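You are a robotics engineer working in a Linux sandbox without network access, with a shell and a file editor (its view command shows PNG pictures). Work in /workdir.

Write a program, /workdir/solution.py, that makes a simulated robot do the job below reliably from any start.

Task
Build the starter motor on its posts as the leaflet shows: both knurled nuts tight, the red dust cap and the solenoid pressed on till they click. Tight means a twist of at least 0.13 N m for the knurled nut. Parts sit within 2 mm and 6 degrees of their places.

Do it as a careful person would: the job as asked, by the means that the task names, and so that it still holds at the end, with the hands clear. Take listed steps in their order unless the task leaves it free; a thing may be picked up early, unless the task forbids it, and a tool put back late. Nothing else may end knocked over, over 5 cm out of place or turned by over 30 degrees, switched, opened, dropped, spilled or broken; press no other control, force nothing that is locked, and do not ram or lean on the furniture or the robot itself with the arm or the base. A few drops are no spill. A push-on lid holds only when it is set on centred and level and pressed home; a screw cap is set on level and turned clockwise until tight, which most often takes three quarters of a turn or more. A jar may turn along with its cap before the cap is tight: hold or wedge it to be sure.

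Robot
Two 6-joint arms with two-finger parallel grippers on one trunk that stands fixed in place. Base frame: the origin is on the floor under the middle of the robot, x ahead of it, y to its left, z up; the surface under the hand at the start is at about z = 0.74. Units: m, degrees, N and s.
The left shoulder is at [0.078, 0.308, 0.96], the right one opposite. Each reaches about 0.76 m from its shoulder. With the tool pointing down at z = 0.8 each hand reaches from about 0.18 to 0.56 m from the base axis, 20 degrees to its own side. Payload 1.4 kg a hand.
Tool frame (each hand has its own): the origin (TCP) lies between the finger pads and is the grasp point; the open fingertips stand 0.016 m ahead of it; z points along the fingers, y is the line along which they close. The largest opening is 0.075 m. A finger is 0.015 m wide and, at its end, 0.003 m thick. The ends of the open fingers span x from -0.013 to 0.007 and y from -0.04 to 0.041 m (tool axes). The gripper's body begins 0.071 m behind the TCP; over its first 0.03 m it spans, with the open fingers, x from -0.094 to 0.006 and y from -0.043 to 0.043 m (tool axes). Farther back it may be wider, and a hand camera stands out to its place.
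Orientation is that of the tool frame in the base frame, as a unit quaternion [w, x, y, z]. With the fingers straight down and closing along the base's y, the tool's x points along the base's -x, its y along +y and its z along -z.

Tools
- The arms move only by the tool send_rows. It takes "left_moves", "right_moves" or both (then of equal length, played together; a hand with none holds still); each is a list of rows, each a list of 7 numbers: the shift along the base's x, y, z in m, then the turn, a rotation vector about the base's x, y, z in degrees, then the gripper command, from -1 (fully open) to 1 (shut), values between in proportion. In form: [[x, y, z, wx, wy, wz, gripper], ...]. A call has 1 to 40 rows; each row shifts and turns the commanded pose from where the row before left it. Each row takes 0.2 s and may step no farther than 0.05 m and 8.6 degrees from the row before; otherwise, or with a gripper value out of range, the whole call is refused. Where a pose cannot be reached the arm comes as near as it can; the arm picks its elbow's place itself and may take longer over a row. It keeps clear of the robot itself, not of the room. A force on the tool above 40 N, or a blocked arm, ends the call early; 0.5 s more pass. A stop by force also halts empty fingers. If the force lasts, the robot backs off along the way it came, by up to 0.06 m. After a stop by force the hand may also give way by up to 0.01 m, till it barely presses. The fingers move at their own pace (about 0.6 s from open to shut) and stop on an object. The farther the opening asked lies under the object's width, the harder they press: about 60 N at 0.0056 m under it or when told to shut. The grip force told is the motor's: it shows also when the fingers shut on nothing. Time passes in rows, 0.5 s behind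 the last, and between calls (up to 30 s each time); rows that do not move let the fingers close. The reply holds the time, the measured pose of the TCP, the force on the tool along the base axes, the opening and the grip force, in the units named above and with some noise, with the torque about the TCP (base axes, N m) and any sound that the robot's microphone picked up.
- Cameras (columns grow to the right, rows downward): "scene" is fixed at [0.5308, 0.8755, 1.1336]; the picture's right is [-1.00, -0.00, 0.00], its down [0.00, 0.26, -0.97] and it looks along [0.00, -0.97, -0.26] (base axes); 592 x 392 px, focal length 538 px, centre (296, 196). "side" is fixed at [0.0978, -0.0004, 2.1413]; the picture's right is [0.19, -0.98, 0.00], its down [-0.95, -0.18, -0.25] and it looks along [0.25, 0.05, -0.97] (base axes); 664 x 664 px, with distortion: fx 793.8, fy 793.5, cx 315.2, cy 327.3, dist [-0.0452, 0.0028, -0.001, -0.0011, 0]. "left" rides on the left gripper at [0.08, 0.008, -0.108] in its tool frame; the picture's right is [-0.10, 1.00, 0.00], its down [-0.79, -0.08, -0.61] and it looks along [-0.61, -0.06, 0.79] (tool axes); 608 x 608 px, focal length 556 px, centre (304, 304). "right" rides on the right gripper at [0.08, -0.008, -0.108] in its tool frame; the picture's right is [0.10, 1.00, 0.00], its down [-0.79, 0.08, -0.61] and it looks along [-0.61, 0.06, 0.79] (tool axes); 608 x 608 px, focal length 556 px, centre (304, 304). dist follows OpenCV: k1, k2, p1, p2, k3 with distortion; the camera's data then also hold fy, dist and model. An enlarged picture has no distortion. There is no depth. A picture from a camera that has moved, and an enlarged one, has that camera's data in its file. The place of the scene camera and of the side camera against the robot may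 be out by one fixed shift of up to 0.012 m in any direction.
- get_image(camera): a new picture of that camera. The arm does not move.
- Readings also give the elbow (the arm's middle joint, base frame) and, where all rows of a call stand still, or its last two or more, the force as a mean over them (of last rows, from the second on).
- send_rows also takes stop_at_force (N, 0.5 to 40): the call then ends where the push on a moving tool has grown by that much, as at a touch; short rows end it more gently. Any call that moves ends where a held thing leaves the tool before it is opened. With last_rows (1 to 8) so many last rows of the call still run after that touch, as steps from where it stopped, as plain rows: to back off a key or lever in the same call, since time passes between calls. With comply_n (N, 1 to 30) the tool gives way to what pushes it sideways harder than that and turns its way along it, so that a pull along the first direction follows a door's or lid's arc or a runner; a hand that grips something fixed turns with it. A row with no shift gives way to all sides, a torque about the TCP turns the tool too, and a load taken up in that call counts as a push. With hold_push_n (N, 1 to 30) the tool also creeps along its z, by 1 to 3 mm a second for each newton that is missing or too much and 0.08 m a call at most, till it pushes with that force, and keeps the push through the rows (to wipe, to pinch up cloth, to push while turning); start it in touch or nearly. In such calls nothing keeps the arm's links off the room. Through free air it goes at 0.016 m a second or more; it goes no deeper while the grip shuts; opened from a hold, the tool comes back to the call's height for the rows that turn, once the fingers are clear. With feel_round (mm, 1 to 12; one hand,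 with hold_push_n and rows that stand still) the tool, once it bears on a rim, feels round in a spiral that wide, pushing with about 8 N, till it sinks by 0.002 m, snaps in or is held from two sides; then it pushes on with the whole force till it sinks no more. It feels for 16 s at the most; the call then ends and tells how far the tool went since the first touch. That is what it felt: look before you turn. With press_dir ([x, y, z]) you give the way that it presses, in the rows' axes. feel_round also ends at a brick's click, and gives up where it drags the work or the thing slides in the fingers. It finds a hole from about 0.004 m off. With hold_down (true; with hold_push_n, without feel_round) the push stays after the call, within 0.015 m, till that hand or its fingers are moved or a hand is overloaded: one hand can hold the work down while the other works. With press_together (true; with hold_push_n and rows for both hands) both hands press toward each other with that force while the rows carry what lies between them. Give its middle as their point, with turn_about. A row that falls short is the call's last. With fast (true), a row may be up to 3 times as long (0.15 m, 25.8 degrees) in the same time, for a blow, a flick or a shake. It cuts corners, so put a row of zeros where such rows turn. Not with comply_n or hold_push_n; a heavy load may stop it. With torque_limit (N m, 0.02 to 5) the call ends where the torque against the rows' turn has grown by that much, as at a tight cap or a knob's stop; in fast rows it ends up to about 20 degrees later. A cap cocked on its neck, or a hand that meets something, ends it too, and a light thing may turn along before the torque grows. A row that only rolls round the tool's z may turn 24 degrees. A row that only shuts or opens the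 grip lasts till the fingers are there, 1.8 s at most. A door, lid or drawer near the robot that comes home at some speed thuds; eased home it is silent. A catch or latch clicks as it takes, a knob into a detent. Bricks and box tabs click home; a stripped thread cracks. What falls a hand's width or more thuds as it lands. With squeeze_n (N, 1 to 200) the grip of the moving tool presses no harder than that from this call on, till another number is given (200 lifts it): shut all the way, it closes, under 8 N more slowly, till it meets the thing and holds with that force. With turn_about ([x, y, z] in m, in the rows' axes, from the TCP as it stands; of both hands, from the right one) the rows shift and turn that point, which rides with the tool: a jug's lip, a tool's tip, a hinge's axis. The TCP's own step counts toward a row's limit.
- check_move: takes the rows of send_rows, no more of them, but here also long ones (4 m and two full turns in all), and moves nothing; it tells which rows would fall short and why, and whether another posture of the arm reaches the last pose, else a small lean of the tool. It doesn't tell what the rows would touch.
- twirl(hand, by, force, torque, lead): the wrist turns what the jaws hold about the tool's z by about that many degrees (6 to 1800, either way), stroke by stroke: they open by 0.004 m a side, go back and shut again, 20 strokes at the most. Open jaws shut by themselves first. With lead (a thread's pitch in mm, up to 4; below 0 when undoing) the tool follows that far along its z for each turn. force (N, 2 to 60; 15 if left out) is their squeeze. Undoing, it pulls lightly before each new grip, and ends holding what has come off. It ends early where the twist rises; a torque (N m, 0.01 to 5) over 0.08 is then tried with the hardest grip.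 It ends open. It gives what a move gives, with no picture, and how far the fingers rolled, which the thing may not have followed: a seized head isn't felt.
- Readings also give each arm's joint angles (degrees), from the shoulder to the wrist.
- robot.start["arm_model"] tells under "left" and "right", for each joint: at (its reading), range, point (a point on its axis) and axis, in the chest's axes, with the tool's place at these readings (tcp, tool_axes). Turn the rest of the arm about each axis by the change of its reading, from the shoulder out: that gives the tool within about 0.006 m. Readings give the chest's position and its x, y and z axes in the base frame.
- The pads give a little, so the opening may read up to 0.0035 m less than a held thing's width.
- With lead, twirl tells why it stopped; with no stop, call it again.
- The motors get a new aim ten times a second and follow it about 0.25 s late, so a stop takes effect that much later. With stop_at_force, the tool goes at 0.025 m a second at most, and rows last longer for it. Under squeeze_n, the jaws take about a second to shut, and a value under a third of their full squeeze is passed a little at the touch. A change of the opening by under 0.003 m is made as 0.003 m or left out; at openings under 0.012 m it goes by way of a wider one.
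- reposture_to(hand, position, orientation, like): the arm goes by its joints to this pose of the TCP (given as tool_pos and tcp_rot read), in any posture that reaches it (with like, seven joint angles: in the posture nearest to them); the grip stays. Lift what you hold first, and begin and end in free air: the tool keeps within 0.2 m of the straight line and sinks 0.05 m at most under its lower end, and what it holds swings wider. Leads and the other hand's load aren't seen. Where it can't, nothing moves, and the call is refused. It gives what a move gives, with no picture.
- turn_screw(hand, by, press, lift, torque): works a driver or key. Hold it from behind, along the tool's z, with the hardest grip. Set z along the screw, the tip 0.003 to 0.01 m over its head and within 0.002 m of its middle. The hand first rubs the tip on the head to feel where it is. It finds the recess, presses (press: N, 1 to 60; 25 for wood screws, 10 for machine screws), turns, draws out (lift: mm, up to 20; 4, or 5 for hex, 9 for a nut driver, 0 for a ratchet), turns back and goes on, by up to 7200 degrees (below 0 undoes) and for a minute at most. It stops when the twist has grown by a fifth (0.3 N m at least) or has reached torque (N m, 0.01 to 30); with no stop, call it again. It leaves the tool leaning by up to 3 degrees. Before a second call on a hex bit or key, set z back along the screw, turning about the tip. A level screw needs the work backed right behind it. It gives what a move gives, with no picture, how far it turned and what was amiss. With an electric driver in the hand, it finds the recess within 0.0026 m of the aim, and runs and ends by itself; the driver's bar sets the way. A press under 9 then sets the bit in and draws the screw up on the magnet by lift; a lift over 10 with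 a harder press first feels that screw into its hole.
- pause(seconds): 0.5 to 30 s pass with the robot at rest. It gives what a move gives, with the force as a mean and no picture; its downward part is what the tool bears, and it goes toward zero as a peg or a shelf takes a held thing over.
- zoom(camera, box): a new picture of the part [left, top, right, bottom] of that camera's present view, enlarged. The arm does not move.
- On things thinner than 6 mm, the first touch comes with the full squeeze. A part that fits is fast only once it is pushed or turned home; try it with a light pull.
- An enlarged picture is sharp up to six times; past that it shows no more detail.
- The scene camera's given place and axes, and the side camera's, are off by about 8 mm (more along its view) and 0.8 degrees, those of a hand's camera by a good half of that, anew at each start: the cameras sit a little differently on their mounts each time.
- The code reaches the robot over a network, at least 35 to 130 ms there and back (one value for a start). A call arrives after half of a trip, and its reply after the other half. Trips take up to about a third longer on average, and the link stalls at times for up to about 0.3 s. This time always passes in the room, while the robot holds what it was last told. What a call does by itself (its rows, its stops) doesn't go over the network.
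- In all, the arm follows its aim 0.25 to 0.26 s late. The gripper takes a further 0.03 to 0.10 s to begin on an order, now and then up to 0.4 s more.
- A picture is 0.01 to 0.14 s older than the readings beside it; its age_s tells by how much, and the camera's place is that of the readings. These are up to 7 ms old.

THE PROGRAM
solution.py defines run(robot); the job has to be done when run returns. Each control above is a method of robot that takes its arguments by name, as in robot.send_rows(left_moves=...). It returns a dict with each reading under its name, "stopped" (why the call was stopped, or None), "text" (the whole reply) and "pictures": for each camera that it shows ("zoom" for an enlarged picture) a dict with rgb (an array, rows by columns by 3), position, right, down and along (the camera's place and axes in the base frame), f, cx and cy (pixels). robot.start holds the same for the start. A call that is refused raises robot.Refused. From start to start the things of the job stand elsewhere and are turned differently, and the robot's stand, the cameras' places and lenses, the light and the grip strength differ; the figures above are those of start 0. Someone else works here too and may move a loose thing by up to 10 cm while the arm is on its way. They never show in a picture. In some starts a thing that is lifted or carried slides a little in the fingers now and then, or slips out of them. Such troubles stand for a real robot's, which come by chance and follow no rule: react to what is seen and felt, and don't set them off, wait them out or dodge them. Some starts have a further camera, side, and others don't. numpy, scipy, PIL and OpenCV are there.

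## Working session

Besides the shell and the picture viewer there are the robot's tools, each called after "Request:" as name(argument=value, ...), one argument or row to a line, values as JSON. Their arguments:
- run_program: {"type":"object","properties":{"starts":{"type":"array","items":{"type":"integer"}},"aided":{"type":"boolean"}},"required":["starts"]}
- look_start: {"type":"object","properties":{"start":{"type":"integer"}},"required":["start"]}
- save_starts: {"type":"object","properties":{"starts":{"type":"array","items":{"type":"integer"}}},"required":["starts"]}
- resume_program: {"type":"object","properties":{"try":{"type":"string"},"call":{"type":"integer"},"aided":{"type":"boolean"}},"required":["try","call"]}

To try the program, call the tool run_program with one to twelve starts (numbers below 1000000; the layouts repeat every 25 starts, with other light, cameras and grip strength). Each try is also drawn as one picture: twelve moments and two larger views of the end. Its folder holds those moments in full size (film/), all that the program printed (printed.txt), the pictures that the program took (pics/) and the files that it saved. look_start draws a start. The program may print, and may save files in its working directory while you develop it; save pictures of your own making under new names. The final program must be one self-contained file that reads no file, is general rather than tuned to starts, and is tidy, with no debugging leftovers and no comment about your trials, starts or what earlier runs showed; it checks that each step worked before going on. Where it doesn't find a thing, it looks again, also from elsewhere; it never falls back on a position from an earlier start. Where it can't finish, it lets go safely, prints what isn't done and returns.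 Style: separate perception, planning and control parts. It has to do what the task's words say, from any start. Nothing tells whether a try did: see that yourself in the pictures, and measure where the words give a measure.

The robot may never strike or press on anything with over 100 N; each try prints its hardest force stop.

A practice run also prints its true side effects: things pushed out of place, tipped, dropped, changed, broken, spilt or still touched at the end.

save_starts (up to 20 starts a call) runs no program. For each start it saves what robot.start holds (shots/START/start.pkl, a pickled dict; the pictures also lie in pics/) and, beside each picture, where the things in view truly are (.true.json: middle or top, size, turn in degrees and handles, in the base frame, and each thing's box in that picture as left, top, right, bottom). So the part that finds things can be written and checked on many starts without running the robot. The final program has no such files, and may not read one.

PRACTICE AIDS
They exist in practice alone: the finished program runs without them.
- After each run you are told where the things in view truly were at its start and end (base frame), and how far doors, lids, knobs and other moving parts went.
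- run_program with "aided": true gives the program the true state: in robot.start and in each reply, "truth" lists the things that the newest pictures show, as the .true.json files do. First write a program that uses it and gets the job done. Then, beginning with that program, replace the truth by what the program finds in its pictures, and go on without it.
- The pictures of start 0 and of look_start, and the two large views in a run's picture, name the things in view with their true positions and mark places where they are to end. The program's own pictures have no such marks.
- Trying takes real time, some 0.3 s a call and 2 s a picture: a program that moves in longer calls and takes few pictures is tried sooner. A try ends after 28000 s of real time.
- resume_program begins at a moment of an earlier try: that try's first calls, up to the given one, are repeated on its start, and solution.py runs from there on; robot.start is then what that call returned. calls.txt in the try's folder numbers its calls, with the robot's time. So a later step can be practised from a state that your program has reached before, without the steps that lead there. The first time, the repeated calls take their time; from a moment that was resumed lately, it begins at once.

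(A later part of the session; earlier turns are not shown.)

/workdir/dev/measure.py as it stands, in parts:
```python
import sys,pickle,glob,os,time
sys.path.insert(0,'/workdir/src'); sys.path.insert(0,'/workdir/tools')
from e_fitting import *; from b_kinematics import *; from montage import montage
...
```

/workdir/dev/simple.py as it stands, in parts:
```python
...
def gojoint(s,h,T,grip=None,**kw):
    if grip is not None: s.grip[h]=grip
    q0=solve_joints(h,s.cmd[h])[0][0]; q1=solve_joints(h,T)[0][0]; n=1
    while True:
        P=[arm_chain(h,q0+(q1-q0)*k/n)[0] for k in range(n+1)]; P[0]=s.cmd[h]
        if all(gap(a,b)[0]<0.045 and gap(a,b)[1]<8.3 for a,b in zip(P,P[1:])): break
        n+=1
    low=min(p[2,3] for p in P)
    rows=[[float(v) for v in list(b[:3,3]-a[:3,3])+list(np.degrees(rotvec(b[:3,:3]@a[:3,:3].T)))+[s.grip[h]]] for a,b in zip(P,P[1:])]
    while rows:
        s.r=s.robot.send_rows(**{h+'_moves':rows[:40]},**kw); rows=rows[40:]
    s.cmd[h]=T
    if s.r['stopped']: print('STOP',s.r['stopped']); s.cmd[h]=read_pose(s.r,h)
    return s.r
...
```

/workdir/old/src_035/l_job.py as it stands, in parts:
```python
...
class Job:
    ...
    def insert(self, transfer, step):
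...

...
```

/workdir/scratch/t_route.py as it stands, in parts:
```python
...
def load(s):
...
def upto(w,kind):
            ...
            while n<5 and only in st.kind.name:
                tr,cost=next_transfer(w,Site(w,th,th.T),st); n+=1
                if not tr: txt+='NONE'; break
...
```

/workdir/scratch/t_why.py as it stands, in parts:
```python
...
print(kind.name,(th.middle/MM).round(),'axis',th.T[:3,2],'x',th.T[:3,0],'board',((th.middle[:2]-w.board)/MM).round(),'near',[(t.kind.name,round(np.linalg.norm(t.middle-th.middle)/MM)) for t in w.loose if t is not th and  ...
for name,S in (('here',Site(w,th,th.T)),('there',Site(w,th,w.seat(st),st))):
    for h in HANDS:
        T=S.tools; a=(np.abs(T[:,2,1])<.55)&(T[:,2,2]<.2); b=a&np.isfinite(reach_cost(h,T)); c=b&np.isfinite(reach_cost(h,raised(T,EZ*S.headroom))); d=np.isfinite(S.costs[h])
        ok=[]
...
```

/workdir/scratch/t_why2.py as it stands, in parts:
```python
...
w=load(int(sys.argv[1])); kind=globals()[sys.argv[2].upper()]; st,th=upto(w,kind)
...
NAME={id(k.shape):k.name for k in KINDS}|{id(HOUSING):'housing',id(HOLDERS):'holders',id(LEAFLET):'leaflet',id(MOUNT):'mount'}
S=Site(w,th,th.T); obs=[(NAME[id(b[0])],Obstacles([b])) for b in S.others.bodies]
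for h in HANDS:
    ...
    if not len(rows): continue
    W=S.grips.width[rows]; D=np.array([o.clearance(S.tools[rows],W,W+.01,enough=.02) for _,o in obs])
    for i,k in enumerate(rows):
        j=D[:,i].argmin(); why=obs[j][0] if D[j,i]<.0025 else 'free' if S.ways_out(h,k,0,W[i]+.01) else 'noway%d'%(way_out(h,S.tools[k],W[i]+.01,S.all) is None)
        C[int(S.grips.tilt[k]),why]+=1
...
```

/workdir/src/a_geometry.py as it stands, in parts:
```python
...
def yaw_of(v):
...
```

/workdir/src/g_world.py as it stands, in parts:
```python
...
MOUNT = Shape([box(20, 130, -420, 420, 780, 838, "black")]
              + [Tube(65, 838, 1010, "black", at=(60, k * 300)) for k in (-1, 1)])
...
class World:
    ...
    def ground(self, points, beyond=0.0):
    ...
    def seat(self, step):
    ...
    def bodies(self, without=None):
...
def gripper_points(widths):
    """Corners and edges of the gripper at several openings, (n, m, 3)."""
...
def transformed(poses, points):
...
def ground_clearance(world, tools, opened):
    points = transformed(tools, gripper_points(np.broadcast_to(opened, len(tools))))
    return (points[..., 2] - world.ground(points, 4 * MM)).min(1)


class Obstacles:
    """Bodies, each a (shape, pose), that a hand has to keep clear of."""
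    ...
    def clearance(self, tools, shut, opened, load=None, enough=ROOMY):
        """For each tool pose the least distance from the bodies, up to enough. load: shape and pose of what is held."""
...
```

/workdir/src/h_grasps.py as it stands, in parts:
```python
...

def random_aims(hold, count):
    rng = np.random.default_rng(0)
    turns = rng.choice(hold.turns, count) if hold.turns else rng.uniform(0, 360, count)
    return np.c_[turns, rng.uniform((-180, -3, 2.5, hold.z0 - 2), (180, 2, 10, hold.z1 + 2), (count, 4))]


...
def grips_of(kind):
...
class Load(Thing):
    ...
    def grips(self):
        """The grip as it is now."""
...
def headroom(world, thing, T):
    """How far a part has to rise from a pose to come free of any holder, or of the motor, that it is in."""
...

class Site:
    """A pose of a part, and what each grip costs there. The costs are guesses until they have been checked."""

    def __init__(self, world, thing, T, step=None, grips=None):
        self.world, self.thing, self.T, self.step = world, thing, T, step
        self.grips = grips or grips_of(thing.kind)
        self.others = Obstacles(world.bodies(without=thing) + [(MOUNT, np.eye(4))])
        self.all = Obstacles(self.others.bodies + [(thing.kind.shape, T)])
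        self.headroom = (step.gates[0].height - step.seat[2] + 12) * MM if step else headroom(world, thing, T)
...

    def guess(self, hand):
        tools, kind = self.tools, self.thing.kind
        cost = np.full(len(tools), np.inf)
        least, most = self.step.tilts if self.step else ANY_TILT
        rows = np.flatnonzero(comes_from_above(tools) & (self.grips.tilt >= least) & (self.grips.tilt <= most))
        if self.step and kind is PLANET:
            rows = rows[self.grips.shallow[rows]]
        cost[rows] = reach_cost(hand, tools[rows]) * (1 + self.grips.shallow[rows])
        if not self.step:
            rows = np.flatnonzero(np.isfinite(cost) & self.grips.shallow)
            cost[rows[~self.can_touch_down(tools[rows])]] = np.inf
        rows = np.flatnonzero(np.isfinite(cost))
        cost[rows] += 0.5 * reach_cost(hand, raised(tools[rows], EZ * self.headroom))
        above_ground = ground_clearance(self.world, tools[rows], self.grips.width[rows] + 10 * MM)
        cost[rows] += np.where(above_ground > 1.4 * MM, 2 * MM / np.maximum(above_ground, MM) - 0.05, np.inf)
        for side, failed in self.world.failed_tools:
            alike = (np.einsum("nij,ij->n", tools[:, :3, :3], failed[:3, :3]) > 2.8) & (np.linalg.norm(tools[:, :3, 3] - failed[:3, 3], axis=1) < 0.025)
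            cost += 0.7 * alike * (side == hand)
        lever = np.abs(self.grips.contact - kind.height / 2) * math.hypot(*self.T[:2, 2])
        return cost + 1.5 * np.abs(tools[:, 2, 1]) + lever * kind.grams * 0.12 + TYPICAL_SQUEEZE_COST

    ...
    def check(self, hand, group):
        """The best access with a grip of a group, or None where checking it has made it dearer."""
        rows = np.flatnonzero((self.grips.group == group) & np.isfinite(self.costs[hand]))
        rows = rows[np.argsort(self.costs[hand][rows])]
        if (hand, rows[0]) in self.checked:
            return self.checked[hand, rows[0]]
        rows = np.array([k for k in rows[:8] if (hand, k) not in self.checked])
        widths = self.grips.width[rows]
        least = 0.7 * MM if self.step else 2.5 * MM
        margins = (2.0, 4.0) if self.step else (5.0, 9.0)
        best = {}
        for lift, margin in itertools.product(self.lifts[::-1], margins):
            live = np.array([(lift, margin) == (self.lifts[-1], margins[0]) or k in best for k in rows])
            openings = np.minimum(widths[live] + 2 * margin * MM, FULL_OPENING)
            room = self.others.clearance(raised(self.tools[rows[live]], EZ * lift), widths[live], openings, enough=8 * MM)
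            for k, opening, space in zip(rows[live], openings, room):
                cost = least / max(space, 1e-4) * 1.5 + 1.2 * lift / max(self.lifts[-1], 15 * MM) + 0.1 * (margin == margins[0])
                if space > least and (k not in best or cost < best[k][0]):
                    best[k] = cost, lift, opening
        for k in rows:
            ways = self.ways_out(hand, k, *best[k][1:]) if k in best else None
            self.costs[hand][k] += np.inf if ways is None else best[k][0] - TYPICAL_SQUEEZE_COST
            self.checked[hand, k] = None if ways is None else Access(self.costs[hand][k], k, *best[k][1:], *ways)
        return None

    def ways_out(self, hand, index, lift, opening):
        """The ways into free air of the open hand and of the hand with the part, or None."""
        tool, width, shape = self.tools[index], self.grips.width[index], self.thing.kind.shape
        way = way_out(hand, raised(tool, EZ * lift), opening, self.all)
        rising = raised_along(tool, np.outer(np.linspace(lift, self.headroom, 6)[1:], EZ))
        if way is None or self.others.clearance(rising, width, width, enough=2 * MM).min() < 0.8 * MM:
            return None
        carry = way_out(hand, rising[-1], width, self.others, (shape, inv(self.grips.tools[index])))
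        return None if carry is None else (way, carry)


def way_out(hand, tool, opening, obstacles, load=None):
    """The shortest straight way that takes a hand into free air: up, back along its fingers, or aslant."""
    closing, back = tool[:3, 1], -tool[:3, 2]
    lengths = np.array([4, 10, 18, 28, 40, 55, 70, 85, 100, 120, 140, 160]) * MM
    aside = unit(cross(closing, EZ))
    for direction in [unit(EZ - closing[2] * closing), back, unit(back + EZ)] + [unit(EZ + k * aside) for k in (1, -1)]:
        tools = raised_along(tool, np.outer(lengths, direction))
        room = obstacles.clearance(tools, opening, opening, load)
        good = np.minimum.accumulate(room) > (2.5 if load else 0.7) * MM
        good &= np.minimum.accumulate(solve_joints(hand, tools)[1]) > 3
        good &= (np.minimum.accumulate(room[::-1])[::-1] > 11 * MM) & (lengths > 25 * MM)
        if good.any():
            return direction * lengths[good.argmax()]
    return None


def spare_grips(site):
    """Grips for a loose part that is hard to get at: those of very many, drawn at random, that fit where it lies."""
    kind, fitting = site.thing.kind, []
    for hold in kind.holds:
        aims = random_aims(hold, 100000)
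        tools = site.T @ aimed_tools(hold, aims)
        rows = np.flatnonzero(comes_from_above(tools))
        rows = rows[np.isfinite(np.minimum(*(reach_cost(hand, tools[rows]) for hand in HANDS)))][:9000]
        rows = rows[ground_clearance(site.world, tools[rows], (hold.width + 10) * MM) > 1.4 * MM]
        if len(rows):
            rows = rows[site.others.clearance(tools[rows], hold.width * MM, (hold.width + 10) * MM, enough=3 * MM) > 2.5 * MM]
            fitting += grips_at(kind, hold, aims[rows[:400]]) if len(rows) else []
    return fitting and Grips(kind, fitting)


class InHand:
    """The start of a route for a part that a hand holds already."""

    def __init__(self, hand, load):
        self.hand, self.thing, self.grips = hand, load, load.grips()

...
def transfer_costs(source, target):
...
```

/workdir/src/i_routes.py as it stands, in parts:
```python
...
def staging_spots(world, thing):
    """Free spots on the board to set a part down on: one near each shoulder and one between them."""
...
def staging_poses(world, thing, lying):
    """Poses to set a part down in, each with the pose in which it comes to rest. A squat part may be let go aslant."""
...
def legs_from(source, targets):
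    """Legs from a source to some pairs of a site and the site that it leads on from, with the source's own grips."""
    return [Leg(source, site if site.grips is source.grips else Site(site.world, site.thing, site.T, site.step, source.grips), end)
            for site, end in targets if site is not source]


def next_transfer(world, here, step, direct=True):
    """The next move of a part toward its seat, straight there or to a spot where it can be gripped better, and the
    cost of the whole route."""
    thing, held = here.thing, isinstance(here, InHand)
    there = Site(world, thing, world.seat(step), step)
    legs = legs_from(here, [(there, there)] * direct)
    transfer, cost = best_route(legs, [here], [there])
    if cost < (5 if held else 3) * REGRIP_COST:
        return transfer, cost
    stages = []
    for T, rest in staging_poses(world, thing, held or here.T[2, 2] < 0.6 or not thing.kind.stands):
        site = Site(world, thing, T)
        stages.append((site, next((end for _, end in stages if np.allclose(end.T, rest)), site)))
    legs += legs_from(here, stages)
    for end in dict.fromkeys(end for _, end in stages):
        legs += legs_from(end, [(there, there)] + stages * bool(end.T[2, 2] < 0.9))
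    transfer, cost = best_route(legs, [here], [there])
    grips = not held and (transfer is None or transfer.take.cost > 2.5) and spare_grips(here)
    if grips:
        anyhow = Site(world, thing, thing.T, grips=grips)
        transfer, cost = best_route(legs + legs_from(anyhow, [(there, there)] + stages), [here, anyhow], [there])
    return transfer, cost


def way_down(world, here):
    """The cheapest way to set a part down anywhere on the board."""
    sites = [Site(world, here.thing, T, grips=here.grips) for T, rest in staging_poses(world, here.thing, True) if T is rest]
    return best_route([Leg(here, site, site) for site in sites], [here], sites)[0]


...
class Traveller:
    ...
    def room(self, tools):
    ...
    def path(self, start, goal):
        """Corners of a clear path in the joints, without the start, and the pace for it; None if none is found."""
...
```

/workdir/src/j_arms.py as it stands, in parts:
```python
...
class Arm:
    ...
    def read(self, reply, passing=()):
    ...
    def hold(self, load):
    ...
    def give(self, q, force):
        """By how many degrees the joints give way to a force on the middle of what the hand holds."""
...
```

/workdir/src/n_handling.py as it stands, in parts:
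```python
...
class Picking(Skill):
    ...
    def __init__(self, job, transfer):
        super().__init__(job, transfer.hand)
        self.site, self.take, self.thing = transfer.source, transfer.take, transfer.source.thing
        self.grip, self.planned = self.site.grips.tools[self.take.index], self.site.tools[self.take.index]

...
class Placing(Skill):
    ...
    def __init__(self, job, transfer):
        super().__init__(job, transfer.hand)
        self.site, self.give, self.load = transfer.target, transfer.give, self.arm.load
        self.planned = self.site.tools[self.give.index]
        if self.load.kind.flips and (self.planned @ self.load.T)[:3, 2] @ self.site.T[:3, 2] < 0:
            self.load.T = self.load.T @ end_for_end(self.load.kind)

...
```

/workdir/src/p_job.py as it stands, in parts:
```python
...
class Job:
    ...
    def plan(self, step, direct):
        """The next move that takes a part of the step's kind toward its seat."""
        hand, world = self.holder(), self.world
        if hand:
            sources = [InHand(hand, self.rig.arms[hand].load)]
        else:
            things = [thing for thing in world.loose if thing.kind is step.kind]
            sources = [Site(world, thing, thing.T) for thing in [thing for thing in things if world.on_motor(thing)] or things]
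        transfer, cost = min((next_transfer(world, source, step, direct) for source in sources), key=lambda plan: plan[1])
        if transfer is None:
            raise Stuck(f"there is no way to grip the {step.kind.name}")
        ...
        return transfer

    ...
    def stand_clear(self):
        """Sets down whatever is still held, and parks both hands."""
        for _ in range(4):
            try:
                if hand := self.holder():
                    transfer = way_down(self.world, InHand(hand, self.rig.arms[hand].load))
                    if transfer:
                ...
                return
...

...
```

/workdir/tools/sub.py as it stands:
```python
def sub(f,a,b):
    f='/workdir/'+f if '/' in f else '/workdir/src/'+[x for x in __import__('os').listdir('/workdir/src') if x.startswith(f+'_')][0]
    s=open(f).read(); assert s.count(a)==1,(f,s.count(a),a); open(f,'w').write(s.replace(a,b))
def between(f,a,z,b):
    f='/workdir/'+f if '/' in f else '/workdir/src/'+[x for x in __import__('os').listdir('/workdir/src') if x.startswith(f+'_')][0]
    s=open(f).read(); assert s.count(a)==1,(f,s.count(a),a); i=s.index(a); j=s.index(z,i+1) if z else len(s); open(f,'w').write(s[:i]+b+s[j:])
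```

```bash
cd /workdir; cat > /tmp/e8.py <<'EOF'
import sys; sys.path.insert(0,'/workdir/tools')
from sub import *
between('h','class Site:','    def guess(self','''class Setting:
    """A part, and all that is in the way of a hand that moves it."""

    def __init__(self, world, thing):
        self.world, self.thing, self.others = world, thing, Obstacles(world.bodies(without=thing) + [(MOUNT, np.eye(4))])


class Site:
    """A pose of a part, and what each grip costs there. The costs are guesses until they have been checked."""

    def __init__(self, setting, T, step=None, grips=None):
        self.setting, self.world, self.thing, self.others = setting, setting.world, setting.thing, setting.others
        self.T, self.step, self.grips = T, step, grips or grips_of(self.thing.kind)
        self.headroom = (step.gates[0].height - step.seat[2] + 12) * MM if step else headroom(self.world, self.thing, T)
        self.lifts = np.unique(np.linspace(0, step.slide if step else 0, 8).round()) * MM
        if self.thing.kind is PLANET and step:
            self.lifts = self.lifts[-1:]
        self.checked, self.costs = {}, {hand: self.guess(hand) for hand in HANDS}

    def tools(self, rows):
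        return self.T @ self.grips.tools[rows]

''')
s=open('/workdir/src/h_grasps.py').read()
s=s.replace('tools, kind = self.tools, self.thing.kind','tools, kind = self.T @ self.grips.tools, self.thing.kind').replace('self.tools[rows[live]]','self.tools(rows[live])').replace('self.tools[index], self.grips.width','self.tools(index), self.grips.width')
s=s.replace('opening, self.all)','opening, [self.others, Obstacles([(shape, self.T)])])').replace('width, self.others, (shape','width, [self.others], (shape').replace('room = obstacles.clearance(tools, opening, opening, load)','room = np.min([some.clearance(tools, opening, opening, load) for some in obstacles], 0)')
s=s.replace('''    def __init__(self, hand, load):
        self.hand, self.thing, self.grips = hand, load, load.grips()''','''    def __init__(self, world, hand, load):
        self.setting, self.hand, self.grips = Setting(world, load), hand, load.grips()''')
s=s.replace('''    for hold in kind.holds:
        aims = random_aims(hold, 100000)
''','''    for hold, seed in itertools.product(kind.holds, range(8)):
        aims = random_aims(hold, seed)
''').replace('[:9000]','[:2000]').replace('rows[:400]','rows[:40]').replace('''def random_aims(hold, count):
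    rng = np.random.default_rng(0)''','''def random_aims(hold, seed, count=20000):
    rng = np.random.default_rng(seed)''')
open('/workdir/src/h_grasps.py','w').write(s)
sub('g','''    points = transformed(tools, gripper_points(np.broadcast_to(opened, len(tools))))
    return (points[..., 2] - world.ground(points, 4 * MM)).min(1)
''','''    opened, room = np.broadcast_to(opened, len(tools)), np.zeros(len(tools))
    for rows in np.array_split(np.arange(len(tools)), len(tools) // 500 + 1):
        points = transformed(tools[rows], gripper_points(opened[rows]))
        room[rows] = (points[..., 2] - world.ground(points, 4 * MM)).min(1)
    return room
''')
sub('i','Site(site.world, site.thing, site.T','Site(site.setting, site.T')
sub('i','def next_transfer(world, here','def next_transfer(here')
sub('i','''    thing, held = here.thing, isinstance(here, InHand)
    there = Site(world, thing, world.seat(step), step)''','''    setting, held = here.setting, isinstance(here, InHand)
    world, thing = setting.world, setting.thing
    there = Site(setting, world.seat(step), step)''')
sub('i','site = Site(world, thing, T)','site = Site(setting, T)')
sub('i','Site(world, thing, thing.T, grips=grips)','Site(setting, thing.T, grips=grips)')
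sub('i','def way_down(world, here)','def way_down(here)')
sub('i','''    sites = [Site(world, here.thing, T, grips=here.grips) for T, rest in staging_poses(world, here.thing, True) if T is rest]''','''    setting = here.setting
    sites = [Site(setting, T, grips=here.grips) for T, rest in staging_poses(setting.world, setting.thing, True) if T is rest]''')
sub('p','InHand(hand, self.rig.arms[hand].load)]','InHand(world, hand, self.rig.arms[hand].load)]')
sub('p','Site(world, thing, thing.T)','Site(Setting(world, thing), thing.T)')
sub('p','next_transfer(world, source','next_transfer(source')
sub('p','way_down(self.world, InHand(hand','way_down(InHand(self.world, hand')
sub('n','self.site.tools[self.take.index]','self.site.tools(self.take.index)')
sub('n','self.site.tools[self.give.index]','self.site.tools(self.give.index)')
sub('scratch/t_route.py','next_transfer(w,Site(w,th,th.T),st)','next_transfer(Site(Setting(w,th),th.T),st)')
sub('scratch/t_why.py',"(('here',Site(w,th,th.T)),('there',Site(w,th,w.seat(st),st)))","(('here',Site(Setting(w,th),th.T)),)")
sub('scratch/t_why.py',"T=S.tools;","T=S.T@S.grips.tools;")
sub('scratch/t_why2.py',"S=Site(w,th,th.T)","S=Site(Setting(w,th),th.T)")
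sub('scratch/t_why2.py',"S.tools[rows]","S.tools(rows)")
sub('scratch/t_why2.py',"'noway%d'%(way_out(h,S.tools[k],W[i]+.01,S.all) is None)","'noway'")
EOF
python3 /tmp/e8.py; cd scratch; export OMP_NUM_THREADS=1; python3 t_why.py 3 spring; python3 t_why2.py 3 spring; for i in 0 1 2; do python3 t_why.py 5 planet $i | head -1; done;  python3 t_route.py 15
```

```text
return spring [632. 229. 745.] axis [1.   0.06 0.  ] x [ 0.   -0.01 -1.  ] board [176.  92.] near [] leaflet [707. 167. 740.] grips 16128 336
here left attitude 3720 reach 592 head 592 ground 0 checked 0 []
here right attitude 3720 reach 0 head 0 ground 0 checked 0 []
planet gear [ 267. -101.  743.] axis [0. 0. 1.] x [ 0.99 -0.12 -0.  ] board [-193.  -88.] near [('gear cover plate', 100)] leaflet [719.   4. 740.] grips 15648 326
planet gear [569.  77. 755.] axis [0. 0. 1.] x [ 1.    0.08 -0.  ] board [108.  90.] near [('armature', 92), ('brush plate', 77), ('planet gear', 70)] leaflet [719.   4. 740.] grips 15648 326
planet gear [571. 147. 755.] axis [-0.  0.  1.] x [ 1.   -0.03  0.  ] board [111. 160.] near [('field frame', 74), ('armature', 83), ('brush plate', 79), ('planet gear', 70)] leaflet [719.   4. 740.] grips 15648 326
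196 MB 15 [480. 108.] 33s fork(689,324 t0):l2.0>l2.6 4s | frame(709,132 t90):NONE 5s | solen(639,-60 t90):NONE 4s
```

```bash
cd /workdir; python3 - <<'EOF'
import sys; sys.path.insert(0,'/workdir/tools')
from sub import *
sub('h','rng.uniform((-180, -3, 2.5, hold.z0 - 2), (180, 2, 10, hold.z1 + 2)','rng.uniform((-180, -4, 0.3, hold.z0 - 2), (180, 4, 9, hold.z1 + 2)')
EOF
cd scratch; cat > t_why3.py <<'EOF'
from t_route import *
import i_routes
w=load(int(sys.argv[1])); kind=globals()[sys.argv[2].upper()]; st,th=upto(w,kind)
print([(s/MM).round() for s in staging_spots(w,th)])
S=Setting(w,th); here=Site(S,th.T); there=Site(S,w.seat(st),st)
for T,rest in staging_poses(w,th,True):
    s=Site(S,T)
    if T[2,2]<.9:
        print((T[:2,3]/MM).round(),'az %.0f'%yaw_of(T[:3,2]),[sorted(set(s.grips.tilt[np.isfinite(s.costs[h])].astype(int).tolist())) for h in HANDS], transfer_costs(here,s).min(1),transfer_costs(s,there).min(1))
EOF
export OMP_NUM_THREADS=1; python3 t_why3.py 15 solenoid | sed 's/, / /g' | cut -c1-250;  python3 t_route.py 3:spring
```

```text
[array([ 416. -117.  751.]) array([415. 303. 751.]) array([ 415. -102.  751.])]
[ 379. -117.] az 0 [[80 90 100 110 120 130 140] [70 80 90 100 110 120 130 140]] [inf inf] [4.68 1.59]
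[ 390. -143.] az 45 [[-120 -110 -100 -90 -80 -70 -60 -50 -40 50 60 70 80 90 100 110 120 130] [70 80 90 100 110 120 130 140]] [inf inf] [1.94 1.59]
[ 416. -154.] az 90 [[-90 -80 -70 -60 -50 -40] [-130 -120 -110 -100 -90 -80 -70 50 60 70 80 90 100 110 120 130 140]] [inf inf] [ inf 1.57]
[ 441. -143.] az 135 [[-70 -60 -50 -40 -30] [-130 -120 -110 -100 -90 -80 -70 -60 -50 -40 -30 50 60 70 80 90 100 110]] [inf inf] [ inf 1.57]
[ 452. -117.] az 180 [[-100 -90 -80 -70 -60 -50 -40 -30] [-110 -100 -90 -80 -70 -60 -50 -40 -30]] [inf inf] [ inf 4.54]
[441. -91.] az -135 [[-130 -120 -110 -100 -90 -80 -70 -60 -50 -40 60 70 80 90 100 110 120 130 140] [-110 -100 -90 -80 -70 -60 -50 -40 -30]] [inf inf] [2.39 4.62]
[416. -81.] az -90 [[80 90 100 110 120 130 140] [-130 -120 -110 -100 -90 -80 -70 -60 -50 -40 -30 40 50 60 70 80 90 100]] [inf inf] [5.79 1.66]
[390. -91.] az -45 [[100 110 120 130 140] [-130 -120 -110 -100 -90 -80 -70 -60 50 60 70 80 90 100 110 120 130 140]] [inf inf] [ inf 1.54]
[378. 303.] az 0 [[60 70 80 90 100 110 120 130 140] []] [inf inf] [1.46  inf]
[389. 277.] az 45 [[-130 -120 -100 50 60 70 80 90 100 110 120 130 140] [140]] [inf inf] [1.43  inf]
[415. 266.] az 90 [[-130 -120 -110 -100 -90 -80 -70 -60 -50 -40 40 50 60 70 80 90 100 110 120 130 140] [140]] [inf inf] [1.4 inf]
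[441. 277.] az 135 [[-130 -120 -110 -100 -90 -80 -70 -60 -50 -40 -30] []] [inf inf] [inf inf]
[451. 303.] az 180 [[-110 -100 -90 -80 -70 -60 -50 -40 -30] []] [inf inf] [inf inf]
[441. 329.] az -135 [[-130 -120 -110 -100 -90 -80 -70 -60 -50 -40 -30] [-40 -30]] [inf inf] [inf inf]
[415. 339.] az -90 [[-130 -120 -110 -100 -90 -80 -70 -60 -50 -40 50 60 70 80 90 100 110 120 130 140] [-40]] [inf inf] [1.41  inf]
[389. 329.] az -45 [[-130 -120 -110 -100 -90 50 60 70 80 90 100 110 120 130 140] []] [inf inf] [1.43  inf]
[ 379. -102.] az 0 [[80 90 100 110 120 130 140] [70 80 90 100 110 120 130 140]] [inf inf] [3.91 1.6 ]
[ 390. -128.] az 45 [[-120 -110 -100 -90 -80 -70 -60 -50 -40 50 60 70 80 90 100 110 120 130 140] [70 80 90 100 110 120 130 140]] [inf inf] [1.93 1.61]
[ 415. -139.] az 90 [[-90 -80 -70 -60 -50 -40] [-130 -120 -110 -100 -90 -80 50 60 70 80 90 100 110 120 130 140]] [inf inf] [ inf 1.58]
[ 441. -128.] az 135 [[-80 -70 -60 -50 -40 -30] [-130 -120 -110 -100 -90 -80 -70 -60 -50 -40 -30 50 60 70 80 90 100 110]] [inf inf] [ inf 1.56]
[ 452. -102.] az 180 [[-100 -90 -80 -70 -60 -50 -40 -30] [-110 -100 -90 -80 -70 -60 -50 -40 -30]] [inf inf] [ inf 4.53]
[441. -76.] az -135 [[-130 -120 -110 -100 -90 -80 -70 -60 -50 -40 50 60 70 80 90 100 110 120 130 140] [-100 -90 -80 -70 -60 -50 -40 -30]] [inf inf] [2.27 4.62]
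[415. -66.] az -90 [[80 90 100 110 120 130 140] [-130 -120 -110 -100 -90 -80 -70 -60 -50 -40 -30 40 50 60 70 80 90 100]] [inf inf] [5.  1.7]
[390. -76.] az -45 [[100 110 120 130 140] [-130 -120 -110 -100 -90 -80 -70 -60 50 60 70 80 90 100 110 120 130 140]] [inf inf] [ inf 1.55]
136 MB 3 [432. 152.] 3s sprin(631,229 t90):l2.7* 3s
```

```bash
cd /workdir; ls; wc -l src/*.py
```

```text
dev
old
pics
runs
scratch
shots
solution.py
src
start0
tools
   104 src/a_geometry.py
    89 src/b_kinematics.py
   282 src/c_solids.py
   160 src/d_parts.py
     2 src/devnote.py
   274 src/e_fitting.py
    90 src/ee_colours.py
   132 src/f_calibration.py
   203 src/g_world.py
   308 src/h_grasps.py
   248 src/i_routes.py
   274 src/j_arms.py
   215 src/k_sight.py
   296 src/l_survey.py
   111 src/m_mover.py
   116 src/mm_scout.py
   163 src/n_handling.py
   329 src/o_insertion.py
   179 src/p_job.py
  3575 total
```

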